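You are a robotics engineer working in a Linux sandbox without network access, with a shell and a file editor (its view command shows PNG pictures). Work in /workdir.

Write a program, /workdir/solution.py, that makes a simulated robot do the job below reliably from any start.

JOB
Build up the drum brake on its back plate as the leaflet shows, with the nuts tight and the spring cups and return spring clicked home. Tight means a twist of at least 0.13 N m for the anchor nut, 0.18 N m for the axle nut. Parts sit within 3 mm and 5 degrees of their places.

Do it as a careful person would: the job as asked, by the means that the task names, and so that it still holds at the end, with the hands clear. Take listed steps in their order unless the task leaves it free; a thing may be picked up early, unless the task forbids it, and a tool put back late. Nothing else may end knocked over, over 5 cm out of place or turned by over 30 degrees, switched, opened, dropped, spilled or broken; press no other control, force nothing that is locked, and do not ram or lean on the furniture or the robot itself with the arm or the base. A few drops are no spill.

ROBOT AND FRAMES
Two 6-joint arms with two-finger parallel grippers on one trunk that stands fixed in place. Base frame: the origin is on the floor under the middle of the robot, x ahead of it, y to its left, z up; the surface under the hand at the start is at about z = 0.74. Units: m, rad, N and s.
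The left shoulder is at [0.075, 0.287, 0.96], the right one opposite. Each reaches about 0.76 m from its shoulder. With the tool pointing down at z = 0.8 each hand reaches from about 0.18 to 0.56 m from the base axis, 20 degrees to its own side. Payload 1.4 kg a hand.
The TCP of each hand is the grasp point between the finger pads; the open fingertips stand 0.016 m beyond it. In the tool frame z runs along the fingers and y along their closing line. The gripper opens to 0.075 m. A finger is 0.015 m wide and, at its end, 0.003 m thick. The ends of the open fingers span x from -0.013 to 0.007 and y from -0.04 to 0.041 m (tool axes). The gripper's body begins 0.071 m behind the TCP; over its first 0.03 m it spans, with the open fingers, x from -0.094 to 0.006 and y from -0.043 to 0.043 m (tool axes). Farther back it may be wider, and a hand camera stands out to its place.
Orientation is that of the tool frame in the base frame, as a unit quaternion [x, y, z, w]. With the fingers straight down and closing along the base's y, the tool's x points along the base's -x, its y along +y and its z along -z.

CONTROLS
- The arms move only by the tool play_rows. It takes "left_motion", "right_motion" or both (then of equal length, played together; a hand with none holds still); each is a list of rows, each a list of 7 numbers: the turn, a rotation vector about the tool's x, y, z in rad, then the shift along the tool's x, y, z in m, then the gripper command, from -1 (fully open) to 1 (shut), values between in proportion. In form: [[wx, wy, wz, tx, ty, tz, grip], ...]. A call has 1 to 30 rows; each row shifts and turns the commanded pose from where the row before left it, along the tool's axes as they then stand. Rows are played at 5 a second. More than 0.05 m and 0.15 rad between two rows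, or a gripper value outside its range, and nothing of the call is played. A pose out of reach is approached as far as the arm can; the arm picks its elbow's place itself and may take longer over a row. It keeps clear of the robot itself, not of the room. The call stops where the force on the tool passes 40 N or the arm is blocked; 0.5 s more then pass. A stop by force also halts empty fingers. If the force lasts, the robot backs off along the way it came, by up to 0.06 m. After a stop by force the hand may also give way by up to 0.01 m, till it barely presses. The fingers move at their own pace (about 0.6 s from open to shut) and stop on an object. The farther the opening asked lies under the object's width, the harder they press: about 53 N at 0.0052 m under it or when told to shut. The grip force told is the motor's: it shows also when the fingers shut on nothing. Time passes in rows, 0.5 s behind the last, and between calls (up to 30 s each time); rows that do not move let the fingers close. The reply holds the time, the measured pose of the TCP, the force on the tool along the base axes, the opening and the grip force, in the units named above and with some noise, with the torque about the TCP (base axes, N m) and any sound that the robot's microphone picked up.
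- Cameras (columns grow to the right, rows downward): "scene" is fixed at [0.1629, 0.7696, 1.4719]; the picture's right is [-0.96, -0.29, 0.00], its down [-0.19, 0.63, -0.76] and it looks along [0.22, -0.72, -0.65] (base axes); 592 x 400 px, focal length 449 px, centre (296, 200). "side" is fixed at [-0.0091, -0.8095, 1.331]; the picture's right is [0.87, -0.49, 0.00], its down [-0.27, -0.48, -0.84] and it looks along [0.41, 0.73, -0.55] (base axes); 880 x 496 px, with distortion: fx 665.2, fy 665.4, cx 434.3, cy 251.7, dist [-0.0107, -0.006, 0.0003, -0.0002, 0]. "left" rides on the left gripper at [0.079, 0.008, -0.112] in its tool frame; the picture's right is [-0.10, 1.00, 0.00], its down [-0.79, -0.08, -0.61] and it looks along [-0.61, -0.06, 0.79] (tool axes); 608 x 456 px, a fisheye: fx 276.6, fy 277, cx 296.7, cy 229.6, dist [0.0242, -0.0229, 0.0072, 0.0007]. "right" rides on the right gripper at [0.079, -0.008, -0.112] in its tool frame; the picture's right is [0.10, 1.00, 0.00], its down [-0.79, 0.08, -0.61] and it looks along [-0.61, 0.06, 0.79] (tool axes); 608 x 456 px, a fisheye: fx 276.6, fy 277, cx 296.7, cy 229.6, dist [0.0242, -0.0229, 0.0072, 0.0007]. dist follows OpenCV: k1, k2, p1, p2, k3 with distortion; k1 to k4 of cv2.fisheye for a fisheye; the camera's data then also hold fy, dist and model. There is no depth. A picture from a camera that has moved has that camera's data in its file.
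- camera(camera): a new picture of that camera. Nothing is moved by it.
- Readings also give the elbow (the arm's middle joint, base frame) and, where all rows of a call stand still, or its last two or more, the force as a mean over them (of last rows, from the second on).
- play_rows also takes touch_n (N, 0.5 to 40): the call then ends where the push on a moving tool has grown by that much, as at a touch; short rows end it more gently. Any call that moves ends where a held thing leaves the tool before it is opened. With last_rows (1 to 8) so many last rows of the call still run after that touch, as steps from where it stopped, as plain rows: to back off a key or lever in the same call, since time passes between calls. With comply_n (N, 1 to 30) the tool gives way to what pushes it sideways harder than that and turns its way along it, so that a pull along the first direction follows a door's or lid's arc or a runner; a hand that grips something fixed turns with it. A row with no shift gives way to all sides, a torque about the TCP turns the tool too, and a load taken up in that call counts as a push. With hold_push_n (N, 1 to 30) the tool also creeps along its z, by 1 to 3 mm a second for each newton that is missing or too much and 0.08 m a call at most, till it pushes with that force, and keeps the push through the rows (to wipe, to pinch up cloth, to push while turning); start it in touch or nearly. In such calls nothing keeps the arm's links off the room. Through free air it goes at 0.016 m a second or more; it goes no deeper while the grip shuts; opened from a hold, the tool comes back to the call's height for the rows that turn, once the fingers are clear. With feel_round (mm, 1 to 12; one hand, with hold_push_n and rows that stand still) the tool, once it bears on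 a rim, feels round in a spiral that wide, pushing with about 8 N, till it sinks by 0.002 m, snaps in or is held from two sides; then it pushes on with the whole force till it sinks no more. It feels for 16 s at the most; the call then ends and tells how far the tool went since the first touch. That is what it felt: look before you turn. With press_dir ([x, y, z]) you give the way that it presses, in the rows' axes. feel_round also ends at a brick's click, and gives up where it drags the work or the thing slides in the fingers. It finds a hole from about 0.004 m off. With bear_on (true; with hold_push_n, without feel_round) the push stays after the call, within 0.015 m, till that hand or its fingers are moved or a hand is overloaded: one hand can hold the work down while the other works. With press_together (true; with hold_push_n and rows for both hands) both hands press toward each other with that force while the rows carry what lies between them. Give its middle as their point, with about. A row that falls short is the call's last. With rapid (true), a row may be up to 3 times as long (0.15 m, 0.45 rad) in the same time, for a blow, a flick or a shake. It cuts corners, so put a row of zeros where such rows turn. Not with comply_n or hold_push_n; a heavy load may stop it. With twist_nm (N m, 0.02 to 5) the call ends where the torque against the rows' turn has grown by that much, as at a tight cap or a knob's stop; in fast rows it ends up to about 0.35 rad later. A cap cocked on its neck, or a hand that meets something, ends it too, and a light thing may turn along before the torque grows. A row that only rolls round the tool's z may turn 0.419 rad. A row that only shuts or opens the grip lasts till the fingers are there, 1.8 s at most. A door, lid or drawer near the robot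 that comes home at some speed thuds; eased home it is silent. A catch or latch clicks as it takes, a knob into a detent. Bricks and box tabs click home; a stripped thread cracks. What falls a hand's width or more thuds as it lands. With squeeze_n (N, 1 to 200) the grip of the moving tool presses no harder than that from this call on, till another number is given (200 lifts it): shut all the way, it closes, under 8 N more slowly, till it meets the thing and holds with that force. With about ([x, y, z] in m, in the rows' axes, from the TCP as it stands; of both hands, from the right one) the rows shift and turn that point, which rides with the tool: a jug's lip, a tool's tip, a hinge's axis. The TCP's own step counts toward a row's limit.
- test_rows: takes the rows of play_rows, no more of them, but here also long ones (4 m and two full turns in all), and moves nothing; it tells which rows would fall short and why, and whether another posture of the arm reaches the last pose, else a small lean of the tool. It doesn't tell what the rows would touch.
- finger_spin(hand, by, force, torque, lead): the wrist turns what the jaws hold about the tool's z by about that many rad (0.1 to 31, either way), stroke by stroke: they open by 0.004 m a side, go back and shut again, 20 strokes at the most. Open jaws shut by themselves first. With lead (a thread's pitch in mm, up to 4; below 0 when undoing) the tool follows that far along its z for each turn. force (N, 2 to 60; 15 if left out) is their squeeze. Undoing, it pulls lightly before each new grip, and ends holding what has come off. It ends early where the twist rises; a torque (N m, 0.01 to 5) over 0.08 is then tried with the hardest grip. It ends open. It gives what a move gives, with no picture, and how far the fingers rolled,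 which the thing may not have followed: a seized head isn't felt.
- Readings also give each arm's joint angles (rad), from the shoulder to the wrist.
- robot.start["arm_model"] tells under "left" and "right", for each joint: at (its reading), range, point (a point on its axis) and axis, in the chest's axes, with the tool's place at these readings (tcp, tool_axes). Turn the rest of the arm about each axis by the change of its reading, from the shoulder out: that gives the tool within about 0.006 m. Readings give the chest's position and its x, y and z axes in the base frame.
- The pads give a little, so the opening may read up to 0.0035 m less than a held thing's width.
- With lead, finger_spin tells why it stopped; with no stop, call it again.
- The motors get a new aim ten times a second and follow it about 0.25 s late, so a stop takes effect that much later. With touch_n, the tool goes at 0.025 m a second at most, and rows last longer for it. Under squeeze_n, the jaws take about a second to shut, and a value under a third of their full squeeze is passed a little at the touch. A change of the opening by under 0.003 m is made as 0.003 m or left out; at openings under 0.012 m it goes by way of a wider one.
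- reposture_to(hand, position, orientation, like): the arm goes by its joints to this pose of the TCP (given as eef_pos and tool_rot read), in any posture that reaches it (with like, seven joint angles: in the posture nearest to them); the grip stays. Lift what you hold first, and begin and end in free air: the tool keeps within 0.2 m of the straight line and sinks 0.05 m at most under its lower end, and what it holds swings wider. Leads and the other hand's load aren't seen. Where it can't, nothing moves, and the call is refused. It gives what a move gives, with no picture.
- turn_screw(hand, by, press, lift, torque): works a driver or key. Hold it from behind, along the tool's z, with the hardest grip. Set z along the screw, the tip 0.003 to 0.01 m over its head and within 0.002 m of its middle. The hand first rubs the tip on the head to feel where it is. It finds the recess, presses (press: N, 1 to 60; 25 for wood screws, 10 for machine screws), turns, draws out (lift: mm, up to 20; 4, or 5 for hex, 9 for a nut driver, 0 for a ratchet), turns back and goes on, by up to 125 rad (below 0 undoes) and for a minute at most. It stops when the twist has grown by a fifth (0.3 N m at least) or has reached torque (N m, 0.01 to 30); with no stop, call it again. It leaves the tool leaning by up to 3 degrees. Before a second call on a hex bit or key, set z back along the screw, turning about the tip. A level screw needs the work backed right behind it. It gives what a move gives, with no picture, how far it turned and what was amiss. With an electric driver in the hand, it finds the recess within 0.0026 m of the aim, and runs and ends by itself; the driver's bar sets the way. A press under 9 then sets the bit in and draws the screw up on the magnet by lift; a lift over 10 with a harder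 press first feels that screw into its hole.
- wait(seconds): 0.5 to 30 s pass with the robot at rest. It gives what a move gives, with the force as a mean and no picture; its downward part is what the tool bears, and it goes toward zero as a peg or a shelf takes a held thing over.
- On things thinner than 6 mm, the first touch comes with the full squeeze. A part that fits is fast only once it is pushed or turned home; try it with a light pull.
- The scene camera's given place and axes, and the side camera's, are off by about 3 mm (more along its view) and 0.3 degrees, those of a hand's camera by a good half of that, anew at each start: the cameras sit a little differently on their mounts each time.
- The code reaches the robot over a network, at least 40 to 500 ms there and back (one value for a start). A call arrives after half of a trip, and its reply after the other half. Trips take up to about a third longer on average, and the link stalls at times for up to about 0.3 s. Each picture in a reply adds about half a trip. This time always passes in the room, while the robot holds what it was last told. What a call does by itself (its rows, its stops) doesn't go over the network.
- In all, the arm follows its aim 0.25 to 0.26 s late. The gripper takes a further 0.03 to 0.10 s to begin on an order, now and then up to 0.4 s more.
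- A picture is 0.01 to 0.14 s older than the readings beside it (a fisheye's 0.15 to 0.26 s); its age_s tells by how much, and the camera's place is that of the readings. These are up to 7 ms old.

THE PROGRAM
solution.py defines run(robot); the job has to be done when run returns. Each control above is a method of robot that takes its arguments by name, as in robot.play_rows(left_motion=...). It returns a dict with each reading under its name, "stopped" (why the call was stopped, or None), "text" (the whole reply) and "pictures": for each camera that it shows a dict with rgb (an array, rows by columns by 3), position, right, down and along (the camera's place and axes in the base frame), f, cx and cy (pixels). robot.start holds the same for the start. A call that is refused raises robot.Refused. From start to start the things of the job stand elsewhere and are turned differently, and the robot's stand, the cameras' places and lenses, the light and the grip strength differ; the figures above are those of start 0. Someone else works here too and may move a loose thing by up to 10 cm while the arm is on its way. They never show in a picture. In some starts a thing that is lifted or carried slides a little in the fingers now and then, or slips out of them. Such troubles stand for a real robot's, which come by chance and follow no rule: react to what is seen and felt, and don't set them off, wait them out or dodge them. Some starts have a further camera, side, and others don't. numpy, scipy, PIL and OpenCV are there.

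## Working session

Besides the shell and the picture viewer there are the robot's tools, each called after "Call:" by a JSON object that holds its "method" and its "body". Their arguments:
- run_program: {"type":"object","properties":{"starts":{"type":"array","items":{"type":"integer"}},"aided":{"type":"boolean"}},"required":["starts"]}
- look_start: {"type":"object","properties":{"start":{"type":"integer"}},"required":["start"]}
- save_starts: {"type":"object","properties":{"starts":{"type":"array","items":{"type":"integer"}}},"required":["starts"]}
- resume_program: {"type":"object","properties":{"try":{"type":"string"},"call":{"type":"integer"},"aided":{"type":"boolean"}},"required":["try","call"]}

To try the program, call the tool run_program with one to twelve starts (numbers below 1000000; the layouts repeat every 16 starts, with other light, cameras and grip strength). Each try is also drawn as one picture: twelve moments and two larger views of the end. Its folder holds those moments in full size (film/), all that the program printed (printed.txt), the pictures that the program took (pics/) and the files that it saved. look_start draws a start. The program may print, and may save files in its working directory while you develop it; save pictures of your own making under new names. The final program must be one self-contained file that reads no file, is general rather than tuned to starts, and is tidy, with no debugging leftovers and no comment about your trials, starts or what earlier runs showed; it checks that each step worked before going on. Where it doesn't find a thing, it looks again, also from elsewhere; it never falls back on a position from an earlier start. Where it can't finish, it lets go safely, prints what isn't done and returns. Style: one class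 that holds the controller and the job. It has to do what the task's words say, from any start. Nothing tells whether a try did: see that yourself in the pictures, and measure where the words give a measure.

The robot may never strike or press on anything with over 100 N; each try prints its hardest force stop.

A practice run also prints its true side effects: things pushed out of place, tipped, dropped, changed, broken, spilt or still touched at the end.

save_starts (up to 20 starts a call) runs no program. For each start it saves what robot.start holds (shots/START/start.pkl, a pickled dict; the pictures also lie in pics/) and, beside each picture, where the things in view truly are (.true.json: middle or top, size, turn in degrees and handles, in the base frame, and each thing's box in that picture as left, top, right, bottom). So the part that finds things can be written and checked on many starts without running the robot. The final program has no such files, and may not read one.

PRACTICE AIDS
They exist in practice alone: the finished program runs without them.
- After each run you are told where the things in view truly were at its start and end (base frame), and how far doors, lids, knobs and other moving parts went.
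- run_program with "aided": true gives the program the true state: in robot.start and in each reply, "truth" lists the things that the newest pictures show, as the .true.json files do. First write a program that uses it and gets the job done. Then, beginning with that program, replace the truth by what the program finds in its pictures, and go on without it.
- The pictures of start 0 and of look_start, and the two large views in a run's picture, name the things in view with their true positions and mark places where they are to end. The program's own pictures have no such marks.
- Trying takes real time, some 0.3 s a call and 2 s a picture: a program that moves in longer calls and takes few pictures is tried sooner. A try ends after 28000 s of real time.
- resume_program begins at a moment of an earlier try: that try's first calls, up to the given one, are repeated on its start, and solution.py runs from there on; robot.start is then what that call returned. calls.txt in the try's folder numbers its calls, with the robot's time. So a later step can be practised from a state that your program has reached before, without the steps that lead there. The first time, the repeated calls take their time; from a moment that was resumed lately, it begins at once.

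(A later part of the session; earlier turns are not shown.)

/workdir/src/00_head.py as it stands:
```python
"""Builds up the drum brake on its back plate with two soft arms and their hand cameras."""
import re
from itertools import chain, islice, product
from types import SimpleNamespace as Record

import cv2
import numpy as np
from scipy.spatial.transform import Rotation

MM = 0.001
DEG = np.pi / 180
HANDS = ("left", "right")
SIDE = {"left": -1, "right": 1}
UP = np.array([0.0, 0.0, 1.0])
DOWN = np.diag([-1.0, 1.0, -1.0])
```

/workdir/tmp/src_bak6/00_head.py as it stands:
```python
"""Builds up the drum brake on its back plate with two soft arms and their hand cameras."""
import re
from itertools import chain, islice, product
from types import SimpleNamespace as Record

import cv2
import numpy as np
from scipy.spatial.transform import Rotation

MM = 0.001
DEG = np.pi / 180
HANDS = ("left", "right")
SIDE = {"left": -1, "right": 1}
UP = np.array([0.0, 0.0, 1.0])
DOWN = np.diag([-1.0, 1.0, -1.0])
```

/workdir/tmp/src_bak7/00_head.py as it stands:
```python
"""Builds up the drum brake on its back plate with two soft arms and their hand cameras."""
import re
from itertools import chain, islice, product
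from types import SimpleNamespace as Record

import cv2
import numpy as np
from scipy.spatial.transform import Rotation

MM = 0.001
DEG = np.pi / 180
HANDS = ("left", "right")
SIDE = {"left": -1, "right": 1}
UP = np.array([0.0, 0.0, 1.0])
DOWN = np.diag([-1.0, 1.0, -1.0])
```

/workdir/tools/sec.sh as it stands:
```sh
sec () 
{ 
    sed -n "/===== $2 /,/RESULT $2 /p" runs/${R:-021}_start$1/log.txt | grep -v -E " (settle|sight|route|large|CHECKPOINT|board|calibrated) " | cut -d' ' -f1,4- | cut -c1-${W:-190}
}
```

```bash
cd /workdir; cat src/70_plan*
```

```text
    # ------------------------------------------------------------------ planning grips

    def strain(self, hand, poses, opening, bodies, load=None):
        """How near each tool pose comes to the joints' limits, a straight elbow and other things; infinite where it can't be taken."""
        joints = self.solve(hand, poses)
        slack = (self.slack(hand, joints) - 0.04) / 0.25
        strain, reached = np.full(len(poses), np.inf), slack > 0
        if reached.any():
            room, fingers = self.gaps(hand, joints[reached], opening, bodies, load, 0.014, alone=True)
            shares = np.array([slack[reached], room[:, fingers].min(1) / 0.005, (room[:, ~fingers].min(1) - 0.0015) / 0.01])
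            lean = self.tilt(poses[reached])
            total = (np.maximum(1 - shares, 0) ** 2).sum(0) + 0.5 * (lean - 10 * DEG) ** 2 + 0.04 * joints[reached, 5] ** 2
            total += 2 * poses[reached, 2, 1] ** 2 + 1.5 * np.maximum(1 - (joints[reached, 2] - JOINT_LOW[2]) / 0.36, 0) ** 2
            strain[reached] = np.where(shares.min(0) > 0, total, np.inf)
        return strain

    def pinch_poses(self, part, point, direction, width, along):
        """The tool poses that pinch a part at a point, closing nearly level, at every tilt."""
        point, direction = self.carry(part.pose, np.multiply(point, MM)), part.pose[:3, :3] @ direction
        if along:
            closings = [direction] if abs(direction[2]) < 0.3 else []
        elif abs(direction[2]) > 0.99:
            closings = self.spin(2, np.arange(0, np.pi, 15 * DEG))[:, :, 0]
        else:
            level = np.cross(direction, UP) / np.linalg.norm(direction[:2])
            leans = np.arange(-36, 37, 12) * DEG if part.kind == "return spring" else [0]
            closings = [level * np.cos(lean) + np.cross(direction, level) * np.sin(lean) for lean in leans]
        turns = [np.zeros((0, 3, 3))]
        for closing in (*closings, *np.negative(closings)):
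            down = (closing * closing[2] - UP) / np.linalg.norm(closing[:2])
            turns.append(np.c_[np.cross(closing, down), closing, down] @ self.spin(1, -TILTS))
        turns = np.concatenate(turns)
        poses = self.frames(point - turns @ PAD, turns)
        floor = self.floor_under(point[None], [self.plate, *self.boards])[0]
        poses[:, 2, 3] += np.clip(floor + 1.5 * MM - self.tip_height(poses), 0, 5 * MM)
        fingers = self.finger_balls((width + 3) * MM)
        centres = fingers[:, :3] @ np.swapaxes(turns, 1, 2) + poses[:, None, :3, 3]
        return poses[(self.distance([part], centres, 0.015) - fingers[:, 3]).min(1, initial=1) > 0]

    def tip_height(self, poses):
        """How high the lowest point of the fingers is."""
        tips = self.finger_balls(0)[:20]
        return (poses[:, 2, :3] @ tips[:, :3].T - tips[:, 3]).min(1) + poses[:, 2, 3]

    @staticmethod
    def lifted(poses, up, back=0.0):
        """The tool poses moved up, and back against their heading."""
        moved = poses.copy()
        moved[..., :3, 3] += UP * up + np.cross(UP, poses[..., :3, 1]) * back
        return moved

    def can_rise(self, hand, poses, opening, bodies, back=0.0):
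        """Whether the hand has the reach and the room to go up from each pose: straight, or at first slanting back."""
        free = np.ones(len(poses), bool)
        for up, share in ((0.013, 0.5), (0.026, 1), (0.05, 1), (0.075, 1)) if back else ((0.03, 0),):
            joints = self.solve(hand, self.lifted(poses, up, back * share))
            free &= self.slack(hand, joints) > 0.02
            if free.any():
                free[free] = self.gaps(hand, joints[free], opening, bodies, limit=0.005, alone=True)[0].min(1) > MM
        return free

    def pinch_strains(self, hand, poses, width, bodies, slants):
        """For each pose, the least strain with which the fingers close on a width, and the opening and slant that go with it."""
        spares, shut = np.array([18, 12, 7]) * MM, self.strain(hand, poses, width, bodies)
        backs, strains = np.full(len(poses), np.inf), np.full((3, len(poses)), np.inf)
        for back in slants:
            unsure = np.flatnonzero(np.isfinite(shut) & np.isinf(backs))
            backs[unsure[self.can_rise(hand, poses[unsure], width + spares[-1], bodies, back)]] = back
        free = np.isfinite(backs)
        for row, spare, toll in zip(strains, spares, (0, 0.25, 0.8)):
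            row[free] = np.maximum(shut[free], self.strain(hand, poses[free], width + spare, bodies)) + toll + 30 * backs[free]
        return strains.min(0), width + spares[strains.argmin(0)], backs

    def overhang(self, part, pose, width):
        """The opening, from a width on, with which the fingers get up past a part that stands between them."""
        for opening in np.arange(width, FULL_OPENING - 0.01, 3 * MM):
            fingers = self.finger_balls(opening + 4 * MM)
            centres = self.carry(pose, fingers[:, :3]) + UP * np.arange(0.01, 0.05, 0.005)[:, None, None]
            if (self.distance([part], centres, 0.015) - fingers[:, 3]).min() > -0.5 * MM:
                return opening
        return width

    def headroom(self, part, point, flat):
        """How high the fingertips may stay and still grip a part: under its top, or under the axis of one that could roll out."""
        if part.kind == "return spring" or abs(part.pose[2, 2]) < 0.7 and not flat:
            return self.carry(part.pose, np.multiply(point, MM))[2] - 3.5 * MM
        return self.carry(part.pose, part.shape.balls[:, :3])[:, 2].max() - 4 * MM

    def staleness(self, poses):
        """How much harder each tool pose counts for being like one that has been tried for this place already."""
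        return 0.6 * sum(np.exp(-(((poses - pose) * [1, 1, 1, 15]) ** 2).sum((-2, -1)) / 0.3) for pose in self.spent) ** 1.5

    def picks(self, part, nudges=NUDGES[:1], pinches=None):
        """The ways in which either hand can take a part, the easiest first."""
        picks, others, points = [], self.obstacles(part), self.carry(part.pose, part.shape.balls[:, :3])
        slants = SLANTS[1:] if self.floor_under(points, [self.plate]).max() > points[:, 2].max() else SLANTS
        for (point, direction, width, along), hand in product(pinches or PINCHES[part.kind], self.hands):
            plain, best = self.pinch_poses(part, point, direction, width, along), {}
            room = np.maximum(self.headroom(part, point, along and direction[2]) - self.tip_height(plain), 0.1 * MM) / MM
            for ahead, up in (*nudges, *[(0, HIGH_PINCH)] * (part.kind == "roller")):
                if up == HIGH_PINCH:
                    picks, best = picks + list(best.values()), {}
                tolls = (ahead / 6) ** 2 + 0.05 * up + 1.2 * (up / room) ** 2
                worth = [k for k in np.flatnonzero(up <= room) if k not in best or best[k].strain > tolls[k] + 0.9]
                poses = plain[worth]
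                poses[:, :3, 3] += (np.cross(poses[:, :3, 1], UP) * ahead + UP * up) * MM
                for k, pose, strain, opening, back in zip(worth, poses, *self.pinch_strains(hand, poses, width * MM, others, slants)):
                    if strain + tolls[k] < (best[k].strain if k in best else np.inf):
                        best[k] = Record(hand=hand, pose=pose, grip=self.inverse(pose) @ part.pose, width=width * MM,
                                         opening=opening, back=back, strain=strain + tolls[k])
            picks += best.values()
        for pick in picks:
            pick.strain += self.staleness(pick.pose)
        return sorted(picks, key=lambda pick: pick.strain)

    def likenesses(self, kind):
        """The moves of a part onto itself."""
        traits = KINDS[kind]
        order = 24 if traits.order in (0, 6) else traits.order
        moves = self.frames(np.zeros(3), self.spin(2, np.arange(order) * 2 * np.pi / order))
        flip = self.frame(2 * self.shapes[kind].centre[2] * UP, (np.pi, 0, 0))
        return np.concatenate([moves, moves @ flip]) if traits.reversible else moves

    def best_mount(self, hand, grip, width, place, bodies):
        """The easiest way to bring a held part to its place: strain, the part's pose, and the height at which to let go."""
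        seats = place.pose @ self.likenesses(place.kind)
        poses = seats @ self.inverse(grip)
        usable = self.slack(hand, self.solve(hand, self.frame(UP * (place.levels[0] + 0.012)) @ poses)) > 0.02
        best = np.inf, None, 0.0
        for drop in place.drops if usable.any() else ():
            toll = 3.2 * ((drop - place.drops[0]) / place.levels[-1]) ** 2
            if toll < best[0]:
                strains = self.strain(hand, self.frame(UP * drop) @ poses[usable], width + 4 * MM, bodies) + toll
                strains += self.staleness(poses[usable])
                best = min(best, (strains.min(), seats[usable][strains.argmin()], drop), key=lambda entry: entry[0])
        strain, seat, drop = best
        holder, seated = Record(**{**vars(hand), "grip": grip, "width": width}), Record(**{**vars(place), "pose": seat})
        cramped = seat is not None and place.lean and not self.sweeps(holder, seated, place.levels[0])
        return strain + 1.5 * bool(cramped), seat, drop

    def direct_pick(self, part, picks, place, least):
        """The least strain with which a part goes straight to its place, and the pick for it, if there is one under that."""
        best, tried, bodies = None, {}, self.obstacles(part)
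        for pick in picks:
            if pick.strain < least:
                alike = pick.grip[:3, 2] if KINDS[part.kind].order in (0, 6) else pick.grip[:3, :3].ravel()
                key = (pick.hand.name, pick.width, *np.round(alike, 2), *np.round(pick.grip[:3, 3], 3))
                if key not in tried:
                    tried[key] = self.best_mount(pick.hand, pick.grip, pick.width, place, bodies)[0]
                if pick.strain + tried[key] < least:
                    best, least = pick, pick.strain + tried[key]
        return least, best

    def berths(self, part, turn, bodies):
        """The poses, of a part so turned and then at any yaw, in which it has room and level ground to itself."""
        x, y = np.meshgrid(np.arange(-0.15, 0.141, 0.02), np.arange(-0.38, 0.381, 0.02))
        spots = self.carry(self.plate.pose, np.c_[x.ravel(), y.ravel(), np.zeros(x.size)])
        spots[:, 2] = self.floor_under(spots, [self.plate, *self.boards])
        spots = spots[(spots[:, 0] > 0.285) & (spots[:, 2] < self.plate.pose[2, 3] - 0.02)]
        spots = spots[self.distance(bodies, spots + UP * 11 * MM) > 9 * MM]
        laid = self.laid(part.kind, turn, np.zeros(2), 0)
        outline = self.carry(laid.pose, laid.shape.balls[::len(laid.shape.balls) // 40, :3]) * [1, 1, 0]
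        if "shoe" not in part.kind:
            outline = np.vstack([outline, np.c_[self.arc(22)[::9] * MM, np.zeros(13)]])
        moves = self.frames(spots[:, None], self.spin(2, np.arange(0, 360, 15) * DEG)).reshape(-1, 4, 4)
        points = outline @ np.swapaxes(moves[:, :3, :3], 1, 2) + moves[:, None, :3, 3]
        level = np.abs(self.floor_under(points, [self.plate, *self.boards]) - points[..., 2]).max(1) < 2 * MM
        moves, points = moves[level], points[level]
        for height, room in ((11 * MM, 9 * MM), (42 * MM, 12 * MM)):
            roomy = self.distance(bodies, points + UP * height, room + MM).min(1, initial=1) > room
            moves, points = moves[roomy], points[roomy]
        neighbours = np.vstack([np.zeros(3)] + [self.carry(body.pose, body.shape.balls[::len(body.shape.balls) // 10, :3])
                                                for body in self.loose if body is not part])
        beside = (neighbours - moves[:, None, :3, 3]) @ moves[:, :3, :3] * [1, 1, 0] + self.middle(laid)
        return moves[self.distance([laid], beside, 0.02).min(1, initial=1) > 0.016] @ laid.pose

    def resting(self, kind, turn):
        """The tilt into which a part drops from a turn on level ground, and the angle that it drops through."""
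        traits = KINDS[kind]
        tilt = np.arccos(np.clip(abs(turn[2, 2]) if traits.reversible else turn[2, 2], -1, 1)) / DEG
        rest = min(traits.rests, key=lambda rest: abs(rest - tilt))
        askew = np.arcsin(min(abs(turn[2, 1]), 1)) / DEG if traits.order in (1, 2) else 0
        return rest, max(abs(rest - tilt) * (3 if kind == "camshaft" and rest == 0 else 1), askew)

    def unhandiness(self, part, seats, rest, place):
        """How far each seat of a part is from where a hand takes it up best; a lying camshaft's head is to point to the shoulder."""
        if part.kind == "camshaft" and 0 < rest < 180:
            backs = np.array([hand.shoulder[:2] - seats[:, :2, 3] for hand in self.hands])
            reaches = np.linalg.norm(backs, axis=-1)
            return (np.abs(reaches - 0.39) * 6 + 3 * (1 - (backs * seats[:, :2, 2]).sum(-1) / reaches)).min(0)
        order, middles = KINDS[part.kind].order, seats[:, :2] @ np.r_[part.shape.centre, 1]
        unhandy = np.abs(np.linalg.norm(middles - self.nearer_hand(place).shoulder[:2], axis=1) - 0.36) * 6
        return unhandy - 0.5 * np.cos(order * (self.heading(seats) - self.heading(place.pose))) * (order in (1, 2) and rest == 0)

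    def set_downs(self, part, picks, place, steepest=24):
        """Ways to pick a part and put it down nearer upright, or handier for mounting; the most promising first."""
        bodies, options, results = self.obstacles(part), {}, []
        for pick in picks:
            for tilt in TILTS if abs(pick.pose[2, 1]) < 0.1 else ():
                turn = self.tool_turn(0, tilt) @ pick.grip[:3, :3]
                rest, fall = self.resting(part.kind, turn)
                cost = pick.strain + (fall / 12) ** 2 + max(abs(tilt - 5 * DEG) / DEG - 35, 0) / 8
                if fall < steepest:
                    head_first = part.kind == "camshaft" and turn[0, 2] > 0.5
                    options.setdefault((rest + 3 * head_first, rest, pick.hand.name), []).append((cost, pick, turn))
        for (_, rest, _), entries in sorted(options.items(), key=lambda item: item[0][0] + min(entry[0] for entry in item[1])):
            for _, pick, turn in sorted(entries, key=lambda entry: entry[0])[:3]:
                seats, laid = self.berths(part, turn, bodies), self.body(part.kind, self.frame(turn=turn))
                poses, opening = seats @ self.inverse(pick.grip), self.overhang(laid, laid.pose @ self.inverse(pick.grip), pick.width) + 10 * MM
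                strains = self.strain(pick.hand, self.frame(UP * 2 * MM) @ poses, opening, bodies) + self.unhandiness(part, seats, rest, place)
                free = np.flatnonzero(np.isfinite(strains))
                strains[free[~self.can_rise(pick.hand, poses[free], opening, bodies)]] = np.inf
                for _ in range(3):
                    if np.isfinite(strains).any():
                        index = strains.argmin()
                        result = self.settled(self.body(part.kind, seats[index]), rest)
                        if all(np.abs((result.pose - pose) * [1, 1, 1, 10]).max() > 0.1 for pose in results):
                            results.append(result.pose)
                            yield pick, seats[index], result
                        strains[np.abs((poses - poses[index]) * [1, 1, 1, 6]).max((1, 2)) < 0.4] = np.inf
                        strains[np.abs(seats[:, 2, 3] - seats[index, 2, 3]) < BOARD_HEIGHT / 2] += 2

    def settled(self, part, rest):
        """A part after it has dropped into a rest tilt."""
        axis = part.pose[:3, 2] * (np.sign(part.pose[2, 2] + 1e-9) if KINDS[part.kind].reversible else 1)
        hinge = np.cross(UP, axis) / (np.linalg.norm(axis[:2]) + 1e-9)
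        turn = self.frame(turn=hinge * (rest * DEG - np.arccos(np.clip(axis[2], -1, 1))))[:3, :3] @ part.pose[:3, :3]
        return self.laid(part.kind, turn, self.middle(part), self.lowest(part))

    def hangings(self, part, picks):
        """Ways to lay the return spring across its two blocks, where it rolls upright by itself."""
        hung = self.body(part.kind, self.boards[0].pose @ self.frame(np.add(SPRING_BLOCKS, (0, 0, RING_WIRE - RING_RISE)) * MM))
        rolls = np.arange(-120, 121, 10) * DEG
        rises = (RING_RISE * (1 - np.cos(rolls) + np.abs(np.sin(rolls)))) * MM
        seats = hung.pose @ self.frames(np.c_[-RING_RISE * MM * np.sin(rolls), 0 * rolls, rises], self.spin(1, rolls))
        seats = np.concatenate([seats, seats @ self.frame(turn=(0, 0, np.pi))])
        options = []
        for pick in picks[:60]:
            strains = self.strain(pick.hand, seats @ self.inverse(pick.grip), pick.width + 10 * MM, self.obstacles(part))
            strains += pick.strain + np.tile(rolls, 2) ** 2
            options.append((strains.min(), pick, seats[strains.argmin()]))
        for strain, pick, seat in sorted(options, key=lambda option: option[0])[:1]:
            if np.isfinite(strain):
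                yield pick, seat, hung

    def plan(self, part, picks, place, detours, least=np.inf):
        """An easy way to mount a part, or the easiest: its strain, the first pick, and where to put the part down in between."""
        (least, pick), seat, loose = self.direct_pick(part, picks, place, least), None, self.loose
        if detours and least > EASY_STRAIN:
            moves = self.set_downs(part, picks, place)
            if part.kind == "return spring":
                moves = chain(self.hangings(part, picks), (move for move in moves if move[2].pose[2, 2] < 0.9))
            for first, berth, result in islice(moves, 12 // detours):
                self.loose = [body for body in loose if body is not part]
                strain, onward, _ = self.plan(result, self.picks(result), place, detours - 1, least - DETOUR_STRAIN)
                self.loose = loose
                if onward:
                    least, pick, seat = strain + DETOUR_STRAIN, first, berth
                if least < EASY_STRAIN or onward and detours > 1:
                    break
        return least, pick, seat

    def best_plan(self, part, place):
        """The first pick on the way to mount a part, and where to put it down in between (None: nowhere)."""
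        picks = self.picks(part, NUDGES)
        plans = (self.plan(part, picks, place, detours) for detours in (1, 2))
        return next((plan[1:] for plan in plans if plan[1]), (None, None))

    def rough_plan(self, part, place):
        """Any pinch and berth that get a part away from where it leans or lies so that there is no proper way on."""
        points, ways = part.shape.balls[:, :3] / MM, self.spin(2, np.arange(0, 180, 7.5) * DEG)[:, :, 0] @ part.pose[:3, :3]
        pinches = [(part.shape.centre / MM, way, np.ptp(points @ way), ALONG) for way in ways]
        picks = self.picks(part, NUDGES + NEAR_NUDGES, None if part.kind in LARGE else pinches)
        for pick in picks:
            pick.strain += (pick.width + max(self.tip_height(pick.pose[None])[0] - self.middle(part)[2] + 3 * MM, 0)) / (3 * MM)
        return next(self.set_downs(part, picks, place, 91), (None, None))[:2]
```

```bash
cd /workdir; ls runs | sed 's/_start.*//' | uniq -c | tr '\n' ' '; echo; for d in runs/028_start128 runs/028_start129 runs/028_start135 runs/028_start141; do echo $d; ls -la --time-style=full-iso $d | head -20 | awk '{print $7,$9}' | tr '\n' ' '; echo; tail -3 $d/calls.txt | cut -c1-150; tail -4 $d/printed.txt | cut -c1-200; done; cat exp/full.py; cat exp/real.py
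```

```text
      1 002       1 003       1 004       4 005       4 006       3 007       4 008       6 009       2 010       2 011       2 012       4 013       2 014       4 015       4 016      12 017      12 018      12 019      12 020      12 021       1 022       1 023       1 024       1 025      12 026      12 027      12 028 
runs/028_start128
  14:25:06.895405505 . 12:51:13.531199610 .. 00:00:00.000000000 calls.txt 14:07:38.095367172 ck1032.pkl 14:09:21.448532031 ck1062.pkl 13:01:44.823320555 ck117.pkl 14:23:08.151610466 ck1276.pkl 13:03:31.064582532 ck152.pkl 13:05:24.151230699 ck187.pkl 13:07:18.829145676 ck221.pkl 13:09:07.165315149 ck257.pkl 13:11:12.711243439 ck295.pkl 13:15:11.963252184 ck370.pkl 13:17:01.223688203 ck404.pkl 12:57:58.455624897 ck52.pkl 13:25:32.719697826 ck526.pkl 13:34:44.951906000 ck656.pkl 13:36:28.807298851 ck689.pkl 13:38:05.213273653 ck722.pkl 
1275 3875.7 s play_rows
1276 3878.7 s play_rows
1277 3884.1 s play_rows
The brake is built up.
runs/028_start129
  14:12:48.375378513 . 12:51:13.531199610 .. 00:00:00.000000000 calls.txt 13:57:18.583344529 ck1025.pkl 13:59:34.173179255 ck1057.pkl 13:03:00.723225457 ck119.pkl 14:10:29.777463258 ck1220.pkl 13:04:37.392470699 ck154.pkl 13:06:29.591286061 ck194.pkl 13:08:20.227237135 ck230.pkl 13:09:56.179240642 ck265.pkl 13:13:22.993656301 ck329.pkl 13:16:29.992466785 ck390.pkl 13:17:58.788287532 ck423.pkl 12:59:51.519625298 ck53.pkl 13:25:45.461309286 ck544.pkl 13:33:25.891292166 ck664.pkl 13:36:06.735829155 ck713.pkl 13:37:37.731388971 ck747.pkl 
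1219 3508.7 s play_rows
1220 3511.4 s play_rows
1221 3515.0 s play_rows
The brake is built up.
runs/028_start135
  14:23:16.075401455 . 12:51:13.531199610 .. 00:00:00.000000000 calls.txt 14:01:49.463354430 ck1035.pkl 14:06:13.083873898 ck1091.pkl 14:08:21.904541470 ck1124.pkl 13:03:25.243859459 ck124.pkl 14:20:29.285082645 ck1290.pkl 13:05:27.429374796 ck167.pkl 13:15:50.599818573 ck352.pkl 13:17:35.600867204 ck386.pkl 13:19:17.363261153 ck421.pkl 13:24:07.363271752 ck497.pkl 13:28:52.748590893 ck577.pkl 13:00:19.129279033 ck58.pkl 13:31:00.084516163 ck614.pkl 13:38:44.607303815 ck733.pkl 13:50:14.395329026 ck859.pkl 13:52:37.431592205 ck897.pkl 
1289 4115.0 s play_rows
1290 4118.0 s play_rows
1291 4121.6 s play_rows
The brake is built up.
runs/028_start141
  13:26:11.675276295 . 12:51:13.531199610 .. 00:00:00.000000000 calls.txt 13:01:33.943222286 ck123.pkl 13:04:49.663229439 ck181.pkl 13:07:01.955234274 ck220.pkl 13:09:02.595238683 ck256.pkl 13:11:44.979244618 ck314.pkl 13:16:03.128090116 ck380.pkl 12:56:53.303212028 ck52.pkl 13:24:59.563913712 ck561.pkl 12:58:56.703628495 ck82.pkl 13:26:10.475276252 film 00:00:00.000000000 film.png 13:25:01.695273738 log.txt 13:24:55.751620329 pics 13:25:01.695273738 printed.txt 13:25:01.695273738 replies.txt 12:50:06.592517053 solution.py 
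560 1614.5 s play_rows
561 1614.8 s camera
562 1619.4 s play_rows
Not done: roller, link, anchor nut, anchor nut, steady spring, steady spring, cup, cup, return spring, hub, washer, axle nut
def audit(s):
    T=s.things() or []
    for i,p in enumerate(s.places()):
        s.note('FINAL',i,p.kind); s.tr(s.middle(s.body(p.kind,p.pose)),.012)
def job(s,first=0):
    for i,p in enumerate(s.places()):
        if i<first: continue
        s.note('=====',i,p.kind); t=s.reply['time_s']; ok=s.mount(p); ok and p.kind in ROUND_THE_CAM and s.note('SQUARE',s.square_cam()); s.note('RESULT',i,p.kind,ok,s.reply['time_s']-t); s.checkpoint(); s.dump()
        if not ok: print('failed',i,p.kind)
        if not ok and i in (0,1,3,4,16): break
        if s.reply['time_s']>4200: print('too long'); break
    s.clear_hands()
    for h in s.hands:
        if s.approach(h,s.body('hub',s.plate.pose),1): s.locate(h); audit(s); s.park(h); break
def experiment(s):
    s.tag='survey'; V=s.get_bearings(); s.find_boards(V,s.edge_maps(V)); s.take_stock(V,LARGE); V=None; s.checkpoint()
    job(s)
def experiment(s):
    mount,square=s.mount,s.square_cam
    def m(p):
        if s.done==0: s.checkpoint()
        s.note('=====',s.done,p.kind); t=s.reply['time_s']; ok=mount(p); s.note('RESULT',s.done,p.kind,ok,s.reply['time_s']-t); s.checkpoint(); s.dump(); return ok
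    def q():
        ok=square(); s.note('SQUARE',ok)
        if s.done==15 and s.plate.pose[0,3]>.585:
            cam=next(b for b in s.mounted if b.kind=='camshaft')
            for a in (-11,11):
                W=[w for w in s.cam_pushes(cam,a*DEG) if np.isfinite(w.strain)]; s.note('NUDGE',-a,len(W))
                if W: s.push_cam(cam,min(W,key=lambda w:w.strain).path,0); ok=square(); s.note('SQUARE',ok)
        return ok
    s.mount,s.square_cam=m,q; s.tag='survey'
    ck=s.checkpoint
    def c():
        keep={k:vars(s).pop(k) for k in ('mount','square_cam','checkpoint')}; ck(); vars(s).update(keep)
    s.checkpoint=c
    s.work_through()
```

```bash
cd /workdir; for r in $(ls runs | sed 's/_start.*//' | uniq); do n=$(ls -d runs/${r}_* | wc -l); t=$(stat -c %y $(ls -d runs/${r}_*|head -1)/printed.txt | cut -c9-19); c=$(for d in runs/${r}_*; do wc -l < $d/calls.txt; done | sort -n | tail -1); echo $r n=$n end=$t maxcalls=$c; done; cat tools/ck.py; cat tmp/q25.py; cat tmp/q32.py
```

```text
002 n=1 end= maxcalls=
003 n=1 end=24 17:45:32 maxcalls=29
004 n=1 end=24 17:50:16 maxcalls=68
005 n=4 end=24 17:53:44 maxcalls=107
006 n=4 end=24 18:00:42 maxcalls=116
007 n=3 end=24 18:07:36 maxcalls=32
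008 n=4 end=24 18:26:37 maxcalls=51
009 n=6 end=24 18:38:36 maxcalls=92
010 n=2 end=24 19:16:18 maxcalls=136
011 n=2 end=24 19:27:06 maxcalls=47
012 n=2 end=24 19:28:14 maxcalls=254
013 n=4 end=24 20:04:48 maxcalls=395
014 n=2 end=24 20:15:18 maxcalls=70
015 n=4 end=24 20:19:58 maxcalls=263
016 n=4 end=24 20:55:33 maxcalls=562
017 n=12 end=24 21:48:40 maxcalls=185
018 n=12 end=24 22:49:06 maxcalls=737
019 n=12 end=25 00:12:31 maxcalls=394
020 n=12 end=25 02:54:47 maxcalls=1856
021 n=12 end=25 05:11:39 maxcalls=1493
022 n=1 end=25 07:43:55 maxcalls=104
023 n=1 end=25 07:47:09 maxcalls=123
024 n=1 end=25 07:49:59 maxcalls=125
025 n=1 end=25 07:53:51 maxcalls=701
026 n=12 end=25 10:15:03 maxcalls=1639
027 n=12 end=25 11:42:22 maxcalls=1411
028 n=12 end=25 14:23:11 maxcalls=1773
# load a checkpoint offline: J=ck('021_start93',513)
import sys; sys.path.insert(0,'/workdir/tools')
from runs import *
def ck(run,n):
    J=Job(Stub())
    class U(pickle.Unpickler):
        def persistent_load(_,k): return J.shapes[k]
    d,extra=U(open('/workdir/runs/%s/ck%d.pkl'%(run,n),'rb')).load(); vars(J).update(d); return J
import sys; sys.path.insert(0,'/workdir/tools')
from ck import *
import time
J0,V,_=loadrun('/workdir/runs/027_start119',repose=False,only=lambda k:k['tag']=='inspect camshaft')
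ims=[]
for views,pt in ((V[2:4],(0.41,-0.35,0.77)),(V[6:8],(0.4178,-0.3585,0.7626))):
    J=ck('027_start119',469); J.verbose=True
    print([(p.kind,J.middle(p).round(3)) for p in J.loose if np.linalg.norm(J.middle(p)-pt)<.1])
    J.loose=[p for p in J.loose if p.kind in('hub','washer','link') or p.seen]
    part=J.grounded(J.laid('camshaft',np.eye(3),np.array(pt),0)); J.list_loose(part); t=time.time()
    found=J.examine(part,views); print(time.time()-t)
    for f in found:
        print(f.pose.round(3))
        ims+=[cv2.resize(overlay(J,v,[f],J.obstacles(f),s=3,size=130),(390,390)) for v in views]
        place=[p for p,_ in zip(J.places(),range(6))][-1]; J.site=place; J.spent=[]
        pick,stage=J.best_plan(f,place); print(pick and (pick.hand.name,pick.width,pick.strain,J.tilt(pick.pose)/DEG),stage)
        if not pick:
            pick,stage=J.rough_plan(f,place); print('rough',pick and (pick.hand.name,pick.width,pick.strain,J.tilt(pick.pose)/DEG),stage)
if ims: cv2.imwrite('/workdir/tmp/m.png',np.hstack(ims))
import sys; sys.path.insert(0,'/workdir/tools')
from ck import *
rows=[]
J0,V,_=loadrun('/workdir/runs/028_start130',repose=False,only=lambda k:k['tag'] in('mount link','check link','inspect link'))
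c=np.array([0.368,-0.02,0.815]); V=[v for v in V if np.linalg.norm(v.pose[:3,3]-c)<0.3]
print([(v.f[-14:],v.tag) for v in V])
ims=[zoom(J0,v,c,0.055,300) for v in V[1:11]]
while len(ims)<10: ims.append(ims[0]*0)
cv2.imwrite('/workdir/tmp/m.png',np.vstack([np.hstack(ims[:5]),np.hstack(ims[5:])]))stat: cannot statx 'runs/002_start7/printed.txt': No such file or directory
bash: runs/002_start7/calls.txt: No such file or directory
```

```bash
cd /workdir; for d in runs/028_start13[02467] runs/028_start142 runs/022_* runs/023_* runs/024_* runs/016_*; do echo "$d: $(stat -c %y $d/solution.py | cut -c12-19) $(ls -lrt --time-style=full-iso $d | grep -E 'ck|printed' | awk '{print substr($7,1,5)":"$9}' | sed 's/.pkl//' | tr '\n' ' ')"; done; nproc; uptime
```

```text
runs/028_start130: 12:51:13 13:00:ck54 13:01:ck86 13:04:ck129 13:05:ck163 13:07:ck199 13:09:ck235 13:12:ck297 13:15:ck346 13:17:ck382 13:26:ck544 13:26:printed.txt 
runs/028_start132: 12:50:08 12:58:ck57 13:01:ck92 13:02:ck125 13:54:ck421 13:54:printed.txt 
runs/028_start134: 12:50:34 12:59:ck55 13:01:ck90 13:03:ck135 13:05:ck169 13:07:ck207 13:09:ck242 13:10:ck274 13:12:ck315 13:14:ck350 13:16:ck392 13:24:ck515 13:32:ck647 13:37:ck726 13:40:ck804 13:44:ck861 13:46:ck892 13:49:ck939 13:53:ck995 13:55:ck1025 14:07:ck1184 14:07:printed.txt 
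runs/028_start136: 12:50:38 12:59:ck62 13:01:ck99 13:03:ck146 13:06:ck187 13:09:ck256 13:12:ck296 13:15:ck365 13:17:ck407 13:21:ck482 13:25:ck536 13:33:ck660 13:44:ck802 13:48:ck852 13:50:ck888 13:53:ck926 13:54:ck952 13:58:ck999 14:02:ck1054 14:04:ck1087 14:16:ck1261 14:16:printed.txt 
runs/028_start137: 12:50:07 12:58:ck57 13:01:ck96 13:08:ck208 13:10:ck248 13:17:ck374 13:19:ck411 13:31:ck597 13:34:ck636 13:38:ck704 13:41:ck763 13:52:ck889 14:03:ck1025 14:09:ck1112 14:12:ck1156 14:13:ck1183 14:16:ck1216 14:47:ck1501 14:52:ck1569 14:55:ck1603 15:08:ck1772 15:08:printed.txt 
runs/028_start142: 12:50:35 12:59:ck59 13:01:ck91 13:02:ck129 13:05:ck170 13:12:ck302 13:14:ck342 13:16:ck400 13:27:ck538 13:31:ck602 13:34:ck664 13:41:ck787 13:50:ck966 13:50:printed.txt 
runs/022_start84: 07:43:54 07:43:printed.txt 07:46:ck104 
runs/023_start84: 07:47:09 07:47:printed.txt 07:48:ck123 
runs/024_start84: 07:49:58 07:49:printed.txt 07:52:ck125 
runs/016_start22: 20:55:32 20:55:printed.txt 20:59:ck55 21:03:ck123 21:04:ck142 21:05:ck155 21:12:ck272 21:12:ck275 21:14:ck293 21:14:ck303 21:27:ck524 
runs/016_start26: 20:55:32 20:55:printed.txt 20:59:ck58 21:03:ck105 21:05:ck139 21:09:ck200 21:13:ck240 21:16:ck286 21:25:ck422 21:27:ck445 21:28:ck455 21:36:ck559 21:36:ck562 
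runs/016_start27: 20:55:32 20:55:printed.txt 20:59:ck52 21:02:ck87 21:04:ck113 21:04:ck124 21:08:ck172 21:11:ck214 
runs/016_start31: 20:55:32 20:59:ck57 21:02:ck90 21:04:ck121 21:07:ck161 21:09:ck196 21:18:ck322 21:22:ck362 21:32:printed.txt 21:32:ck455 
2
 15:14:28 up 21:39,  0 users,  load average: 0.02, 0.02, 0.00
```

```bash
cd /workdir; . tools/sec.sh; R=028 W=170 sec 141 7 | head -60; echo ......; R=028 W=170 sec 142 10 | head -50
```

```text
385 ===== 7 roller
390 inspected roller [0.7478 0.3023 0.7477] 0 0.504 roller/0:0.50 cup/0:0.32 cup/0:0.32
390 plan roller None False
390 rough plan ('left', 12.87, 50)
394 resight roller 0.313 [-1.01 -2.98 -0.66]
400 shut left 20.7 0 43.2
406 inspected roller [0.7789 0.2996 0.7478] 2.09e-06 0.501 roller/0:0.50 roller/90:0.07 cup/90:0.05
406 plan roller None False
406 rough plan None
411 inspected anchor nut [0.587 -0.3194 0.7583] 2.7e-06 0.809 anchor nut/0:0.80 cup/180:0.51 cup/180:0.50
415 inspected cup [0.3853 -0.0244 0.7451] 0 0.658 cup/0:0.66 cup/180:0.48 cup/180:0.48
420 inspected anchor nut [0.4093 0.4482 0.7456] 1.71e-06 0.686 anchor nut/0:0.68 cup/180:0.46 cup/180:0.46
424 inspected cup [0.6197 0.2292 0.7578] 1.21e-06 0.539 cup/0:0.53 cup/180:0.38 cup/180:0.38
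429 inspected washer [0.4453 -0.2401 0.7642] 1.21e-06 0.736 washer/0:0.73 cup/90:0.06 cup/90:0.00
475 spring [1.61 -3.18 -9.75 -28.69 -28.30 -46.92 -31.19 -23.11 -5.27 -0.55 -4.04 -20.68 -8.60 -7.00 -1.35]
475 stock hub [0.4071 -0.3858 0.7815] 0.319 {'hub': 0.77}
475 stock link [0.4725 0.1921 0.7645] 1.2 {'link': 0.69}
475 stock return spring [0.4159 0.2536 0.7673] 1.42 {'return spring': 0.52}
475 stock steady spring [0.581 0.1745 0.7607] 0 {'steady spring': 0.47}
475 stock steady spring [0.5813 -0.2247 0.76] 0 {'steady spring': 0.58}
475 stock axle nut [0.6472 -0.1719 0.7537] 90 {'axle nut': 0.29}
475 stock cup [0.6135 0.0685 0.8014] 90 {'roller': 0.21, 'washer': -0.17, 'cup': 0.24, 'anchor nut': 0.23}
475 stock cup [0.5827 0.0824 0.8006] 90 {'roller': 0.17, 'cup': 0.18, 'washer': 0.06, 'anchor nut': 0.15}
475 stock cup [0.4451 0.0128 0.8014] 90 {'washer': -0.16, 'anchor nut': -0.13, 'roller': -0.05, 'cup': 0.09}
533 spring [-1.87 -5.22 -27.36 -21.29 -12.57 -25.98 -30.21 -11.66 -2.64 -2.84 -6.53 -11.56 -10.96 -20.94 -4.30]
533 stock link [0.4725 0.1916 0.7628] 2.4 {'link': 0.65}
533 stock hub [0.4081 -0.3855 0.7795] 0.223 {'hub': 0.59}
533 stock return spring [0.4146 0.2588 0.7759] 3.85 {'return spring': 0.47}
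533 stock steady spring [0.5819 0.1741 0.761] 0 {'steady spring': 0.62}
533 stock steady spring [0.5819 -0.2251 0.7603] 0 {'steady spring': 0.53}
533 stock cup [0.6201 0.2272 0.7578] 0 {'anchor nut': 0.38, 'cup': 0.56, 'roller': 0.3}
533 stock cup [0.3858 -0.024 0.7455] 2.09e-06 {'cup': 0.7, 'roller': 0.29, 'anchor nut': 0.38}
533 stock axle nut [0.6458 -0.1712 0.7537] 90 {'axle nut': 0.17}
533 stock washer [0.4462 -0.2404 0.7636] 1.21e-06 {'roller': -0.04, 'anchor nut': 0.04, 'cup': 0.09, 'washer': 0.8}
533 stock anchor nut [0.5859 -0.3213 0.7584] 0 {'anchor nut': 0.66, 'cup': 0.44, 'roller': 0.24}
533 stock anchor nut [0.4074 0.4461 0.7463] 2.26e-06 {'cup': 0.62, 'roller': 0.29, 'anchor nut': 0.83}
533 stock cup [0.5333 -0.1341 0.8027] 90 {'washer': -0.35, 'cup': 0.17, 'roller': 0.16, 'anchor nut': 0.04}
538 inspected cup [0.6197 0.2282 0.7579] 1.21e-06 0.535 cup/0:0.53 cup/180:0.41 cup/180:0.41
543 inspected cup [0.3847 -0.0233 0.7451] 0 0.633 cup/0:0.63 cup/180:0.48 anchor nut/0:0.34
548 inspected anchor nut [0.4095 0.4481 0.7455] 8.54e-07 0.685 anchor nut/0:0.68 cup/180:0.46 cup/180:0.46
553 inspected anchor nut [0.587 -0.3198 0.758] 0 0.817 anchor nut/0:0.81 cup/180:0.50 cup/180:0.50
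561 inspected washer [0.4453 -0.2408 0.7643] 0 0.733 washer/0:0.73 cup/0:-0.01 cup/90:-0.01
561 RESULT 7 roller False 459
......
787 ===== 10 anchor nut
791 inspected cup [0.3952 -0.1527 0.7465] 0 0.642 cup/0:0.64 cup/180:0.47 cup/180:0.47
796 inspected cup [0.4067 0.1918 0.7577] 1.21e-06 0.624 cup/0:0.62 cup/180:0.43 cup/180:0.43
800 inspected anchor nut [0.7529 0.2893 0.7465] 1.91e-06 0.42 anchor nut/0:0.40 cup/180:0.27 cup/180:0.26
800 plan anchor nut ('left', 1.38, 48) False
805 resight anchor nut 0.44 [-1.79 0.96 -0.92]
811 shut left 16.8 0 41.9
817 inspected anchor nut [0.7602 0.2877 0.7463] 1.21e-06 0.417 anchor nut/0:0.41 cup/180:0.30 cup/180:0.30
817 plan anchor nut ('left', 2.6, 50) True
820 resight anchor nut 0.34 [-0.8653 -0.5195 -0.8148]
823 shut left 19.4 0 41.3
829 inspected anchor nut [0.7832 0.2893 0.7466] 0 0.392 anchor nut/0:0.35 cup/180:0.29 cup/0:0.29
829 plan anchor nut None False
829 rough plan None
838 inspected washer [0.4239 -0.3063 0.7661] 1.71e-06 0.712 washer/0:0.71 anchor nut/90:0.00 cup/90:-0.02
884 spring [-19.75 -12.67 -0.99 1.92 -0.08 -1.20 -4.34 -8.13 -9.06 -11.94 -31.71 -30.10 -50.72 -40.62 -26.53]
884 stock hub [0.4257 -0.4314 0.7815] 0.0979 {'hub': 0.82}
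884 stock return spring [0.3766 0.3409 0.7643] 70 {'return spring': 0.48}
884 stock steady spring [0.5805 0.1245 0.7615] 1.21e-06 {'steady spring': 0.4}
884 stock steady spring [0.5606 -0.2884 0.7607] 0 {'steady spring': 0.56}
884 stock axle nut [0.6246 -0.238 0.7484] 0 {'axle nut': 0.18}
884 stock cup [0.4377 -0.0677 0.8019] 90 {'washer': -0.47, 'cup': 0.08, 'anchor nut': -0.04}
884 stock cup [0.5722 0.0362 0.8062] 90 {'cup': 0.11, 'anchor nut': 0.09, 'washer': -0.06}
884 stock cup [0.6016 0.0297 0.8013] 90 {'washer': -0.07, 'cup': 0.18, 'anchor nut': 0.17}
884 stock cup [0.6135 0.0223 0.8028] 90 {'washer': -0.26, 'cup': 0.15, 'anchor nut': -0.08}
944 spring [-11.85 -7.37 -1.53 1.99 0.45 0.74 -4.26 -9.97 -11.15 -13.68 -16.80 -18.11 -17.29 -16.25 -14.20]
944 stock hub [0.4254 -0.4318 0.7817] 0.412 {'hub': 0.72}
944 stock return spring [0.3777 0.3494 0.7491] 71 {'return spring': 0.52}
944 stock steady spring [0.5811 0.1239 0.7614] 1.71e-06 {'steady spring': 0.59}
944 stock steady spring [0.561 -0.2917 0.7613] 1.21e-06 {'steady spring': 0.61}
944 stock cup [0.3948 -0.1521 0.7468] 1.21e-06 {'anchor nut': 0.38, 'cup': 0.77}
944 stock cup [0.4024 0.1918 0.7593] 0 {'anchor nut': 0.35, 'cup': 0.64}
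944 stock axle nut [0.6202 -0.2418 0.7547] 90 {'axle nut': 0.27}
944 stock washer [0.4256 -0.3065 0.7648] 2.09e-06 {'anchor nut': -0.06, 'cup': 0.13, 'washer': 0.75}
944 stock anchor nut [0.5792 -0.04 0.8007] 90 {'cup': -0.03, 'anchor nut': 0.13, 'washer': 0.07}
944 stock cup [0.4716 -0.1428 0.8012] 90 {'cup': 0.14, 'anchor nut': -0.04, 'washer': -0.14}
948 inspected cup [0.3944 -0.1532 0.7462] 0 0.617 cup/0:0.61 cup/180:0.46 cup/180:0.46
953 inspected cup [0.4066 0.1911 0.7581] 2.09e-06 0.631 cup/0:0.63 cup/180:0.42 cup/180:0.42
962 inspected washer [0.4238 -0.3057 0.7664] 0 0.73 washer/0:0.73 cup/90:0.03 anchor nut/90:-0.01
966 RESULT 10 anchor nut False 440
```

```bash
cd /workdir; cat src/50_move*; grep -n "NUDGES\|TILTS\|SLANTS\|JOINT_LOW\|JOINT_HIGH\|^PAD" src/05_class.py src/00_head.py
```

```text
    # ------------------------------------------------------------------ moving clear of things

    def table_height(self):
        return self.plate.pose[2, 3] - PLATE_HEIGHT

    def obstacles(self, *but):
        stand = self.body("stand", self.plate.pose)
        return [body for body in (self.plate, stand, self.surroundings, *self.boards, *self.mounted, *self.loose)
                if not any(body is other for other in but)]

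    def arm_balls(self, hand, joints, opening, load=None):
        """Balls that fill a hand, its forearm and what it holds: centres per posture, radii, and which are fingers."""
        fingers = self.finger_balls(opening)
        balls = np.vstack([fingers, hand.balls] + ([] if load is None else [load]))
        pose, elbow, pitch_point, roll_point = self.linkage(hand, joints)
        centres = balls[:, :3] @ np.swapaxes(pose[..., :3, :3], -1, -2) + pose[..., None, :3, 3]
        outward = pitch_point - hand.shoulder
        across = np.cross(UP, outward) / np.linalg.norm(outward[..., :2], axis=-1, keepdims=True)
        motor = roll_point + np.cross(across, roll_point - pitch_point)
        links = np.stack([motor, pitch_point] + [elbow + (pitch_point - elbow) * share for share in (0, 0.25, 0.5, 0.75)], -2)
        radii = np.r_[balls[:, 3], 0.045, np.full(5, 0.055)]
        return np.concatenate([centres, links], -2), radii, np.arange(len(radii)) < len(fingers)

    def gaps(self, hand, joints, opening, bodies, load=None, limit=0.03, alone=False):
        """Per posture and ball, the room left to the table, the bodies, the trunk and the other arm."""
        centres, radii, fingers = self.arm_balls(hand, joints, opening, load)
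        room = np.empty(centres.shape[:-1])
        for group, largest in ((radii <= 0.02, 0.02), (radii > 0.02, 0.055)):
            room[..., group] = self.distance(bodies, centres[..., group, :], limit + largest)
        room = np.minimum(room, centres[..., 2] - self.table_height())
        for front, side, top in TRUNK:
            room = np.minimum(room, np.linalg.norm(np.maximum(np.abs(centres) - [front, side, top], 0), axis=-1))
        room = np.minimum(room, np.linalg.norm(centres - hand.shoulder + UP * 0.02, axis=-1) - 0.09)
        other = self.other(hand)
        theirs, their_radii, _ = self.arm_balls(other, self.true_joints(other), other.opening)
        large = their_radii > 0.006
        if not alone and np.linalg.norm(centres[..., -6:, None, :] - theirs[-6:], axis=-1).min() < 0.45:
            for centre, radius in zip(theirs[large], their_radii[large]):
                room = np.minimum(room, np.linalg.norm(centres - centre, axis=-1) - radius - 0.02)
        return np.minimum(room - radii, limit), fingers

    def other(self, hand):
        return self.hands[hand is self.hands[0]]

    def nearer_hand(self, body):
        return min(self.hands, key=lambda hand: np.linalg.norm(hand.shoulder - body.pose[:3, 3]))

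    def load_balls(self, hand):
        """Small balls along the outlines of what the hand holds, in the tool frame."""
        if hand.held is None:
            return None
        balls = hand.held.shape.balls
        balls = balls[::max(1, len(balls) // 90)]
        return np.c_[self.carry(hand.grip, balls[:, :3]), balls[:, 3]]

    def raised(self, hand, pose, rise):
        """Joint angles along a way up from a pose that draws back toward the shoulder where reach runs out."""
        back, backs = (hand.shoulder - pose[:3, 3]) * [1, 1, 0], np.arange(0, 0.2, 0.004)
        steps = backs[:, None] * back / np.linalg.norm(back)
        way = []
        for height in np.linspace(0, rise, int(rise / 0.02) + 2):
            joints = self.solve(hand, self.frames(pose[:3, 3] + UP * height + steps, pose[:3, :3]))
            way.append(joints[np.argmax(np.minimum(self.slack(hand, joints), 0.1) - backs) if height else 0])
        return np.array(way)

    def passage(self, hand, start, pose):
        """A way between two poses, up, across and down, as low as leaves room: the room that it lacks, and its legs with their paces."""
        bodies, load, best = self.obstacles(), self.load_balls(hand), None
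        for level in (0, *np.arange(0.84, 1.05, 0.03)):
            up, down = (self.raised(hand, end, max(level - end[2, 3], 0)) for end in (start, pose))
            across = np.linspace(up[-1], down[-1], 25)
            room = self.gaps(hand, np.vstack([up, across, down[::-1]]), hand.opening, bodies, load)[0].min(1)
            ends = np.r_[room[:len(up)] - min(room[0] - 0.003, 0.012), room[-len(down):] - min(room[-1] - 0.003, 0.012)]
            travelled = np.linalg.norm(np.diff(self.forward(hand, across)[:, :3], axis=0) * [0.1, 0.1, 0.1, 1], axis=(1, 2)).sum()
            lack = -min(room[len(up):-len(down)].min() - min(0.025, 0.004 + 0.3 * travelled), ends.min())
            if best is None or lack < best[0] - 0.001:
                best = lack, [(up, 0.45), (across[[0, -1]], 1.0), (down[::-1], 0.45)]
            if lack <= 0:
                break
        return best

    def route(self, hand, pose):
        """Rows of true joint angles to a pose, by a detour where the direct passage is too tight."""
        start = self.tool_pose(hand)
        lack, legs = self.passage(hand, start, pose)
        for stance in DETOURS:
            if lack > 5 * MM:
                via = self.stance(hand, *stance)
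                first, second = self.passage(hand, start, via), self.passage(hand, via, pose)
                if max(first[0], second[0]) < lack - 3 * MM:
                    lack, legs = max(first[0], second[0]), first[1] + second[1]
        self.note("route", hand.name, -lack / MM, len(legs))  #dev
        rows = [self.spaced(hand, corners, pace) for corners, pace in legs if np.abs(corners[0] - corners[-1]).max() > 1e-4]
        return np.vstack([*rows, legs[-1][0][-1:]])

    def led(self, hand, rows):
        """Commands for rows of true joint angles, each joint led by its dead band in the way that it moves."""
        aims = self.aim_for(hand, rows)
        speed = np.diff(np.vstack([hand.joints, aims]), axis=0)
        lead, leads = np.clip((hand.command - hand.joints) / PLAY, -1, 1), []
        for step in speed:
            lead = np.clip(lead + step / (0.3 * DEG), -0.9, 0.9)
            leads.append(lead * PLAY)
        return aims + leads

    def within_row_limits(self, hand, rows):
        """The rows, with more put between those that lie too far apart."""
        rows = np.vstack([hand.command, rows])
        while True:
            poses = self.forward(hand, rows)
            shifts = np.linalg.norm(np.diff(poses[:, :3, 3], axis=0), axis=1) / 0.048
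            turns = np.linalg.norm(np.diff(poses[:, :3, :3], axis=0), axis=(1, 2)) / np.sqrt(2) / 0.143
            counts = np.maximum(shifts, turns).astype(int) + 1
            if counts.max() == 1:
                return rows[1:]
            rows = np.vstack([rows[:1]] + [np.linspace(a, b, count + 1)[1:] for a, b, count in zip(rows, rows[1:], counts)])

    def glide(self, *tracks):
        """Plays (hand, true joint angles per row) tracks through free air.

        What the hands then lag by beyond their dead bands is load or drift, and is taken into their commands."""
        self.play(*[(hand, self.led(hand, np.vstack([rows] + [rows[-1:]] * 2))) for hand, rows in tracks])
        for hand, _ in tracks:
            hand.command = hand.joints + hand.lag * PLAY

    def travel(self, hand, pose, exact=True):
        """Goes to a pose by a free way; exactly, or within a few millimetres."""
        hand.local = np.zeros(6)
        rows = self.route(hand, pose)
        if exact:
            self.settle(hand, pose, lead=self.led(hand, rows))
        else:
            self.glide((hand, rows))

    def open_to(self, hand, opening):
        """Has the fingers take an opening with their next move, after rising as far as that needs."""
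        for _ in range(3):
            room, fingers = self.gaps(hand, self.true_joints(hand)[None], opening, self.obstacles())
            if opening != hand.opening and room[0, fingers].min() < 5 * MM:
                self.rise(hand, 0.03)
        hand.opening = opening

    def stance(self, hand, x, out, z, heading, tilt):
        """A tool pose given for either hand alike: out and heading count toward the hand's own side."""
        return self.frame((x, -hand.side * out, z), self.tool_turn(-hand.side * heading * DEG, tilt * DEG))

    def move_both(self, poses):
        """Moves both hands at once, high over the table."""
        tracks = []
        for hand, pose in zip(self.hands, poses):
            hand.local = np.zeros(6)
            rows = self.spaced(hand, np.array([self.true_joints(hand), self.solve(hand, pose)]))
            tracks.append((hand, np.vstack([rows, rows[-1:]])))
        self.glide(*tracks)

    def park(self, hand):
        pose = self.stance(hand, *PARKED)
        if np.linalg.norm(self.tool_pose(hand)[:3, 3] - pose[:3, 3]) > 0.04:
            self.travel(hand, pose, exact=False)

    def survey(self):
        """Pictures of the whole table from both hands, which keep apart by going round in opposite senses."""
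        views = []
        for number, stances in enumerate(zip(SURVEY, SURVEY[::-1])):
            for hand in self.hands:
                hand.opening = FULL_OPENING if number < 3 else 0.0
            self.move_both([self.stance(hand, *stance) for hand, stance in zip(self.hands, stances)])
            views += [self.look(hand) for hand in self.hands]
        return views

    def get_bearings(self):
        """Finds the plate and calibrates the cameras and arms; gives the views of the table."""
        self.find_plate()
        views = self.survey()
        for hand in self.hands:
            self.calibrate_mount(hand, [view for view in views if view.hand is hand and view.width > FULL_OPENING - MM])
        for view in views:
            self.mask_gripper(view)
        self.calibrate(views)
        if not self.sightings:
            raise LookupError("the back plate is not in sight")
        self.move_both([self.stance(hand, *PARKED) for hand in self.hands])
        for hand in self.hands:
            views += self.circle_plate(hand)
            self.park(hand)
        self.calibrate_arms(self.sightings, True)
        for view in views:
            self.repose(view)
        return views

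    def circle_plate(self, hand):
        """Close views of the plate from several sides."""
        centre, views = self.plate.pose[:3, 3], []
        bearing = np.arctan2(*(centre - hand.shoulder)[1::-1])
        for turn, tilt in ((-50, 20), (0, 40), (0, 5), (50, 20)):
            heading = bearing + turn * DEG
            backs = np.arange(0.0, 0.2, 0.01)[:, None] * [np.cos(bearing), np.sin(bearing), 0]
            poses = self.frames(centre + UP * 0.135 - backs, self.tool_turn(heading, tilt * DEG))
            reachable = np.flatnonzero(self.slack(hand, self.solve(hand, poses)) > 0.12)
            if len(reachable):
                self.travel(hand, poses[reachable[0]])
                views.append(self.look(hand))
                sighting = self.sight_plate(views[-1], 10)
                views[-1].fields = None
                self.sightings += [sighting] if sighting else []
        return views

src/05_class.py:2:JOINT_LOW = np.array([-2.583, -1.535, 0.46, -1.535, 0.035, -2.059])
src/05_class.py:3:JOINT_HIGH = np.array([3.019, 2.059, 3.054, 1.535, 3.106, 2.059])
src/05_class.py:108:PAD = np.array([0, 0, 10.5 * MM])
src/05_class.py:109:TILTS = np.r_[np.arange(-40, 45, 5), 45, np.arange(47.5, 54, 1.25), 55, 57.5, 60] * DEG
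src/05_class.py:111:NUDGES = ((0, 0), (0, 2), (3, 0), (-3, 0), (0, 4), (3, 3), (-3, 3), (0, 6), (-3, 6), (0, 8), (-4, 8), (0, 12))
src/05_class.py:112:NEAR_NUDGES = ((-6, 0), (-6, 3), (-8, 1), (-8, 4))
src/05_class.py:119:SLANTS = (0, 0.02, 0.04)
```

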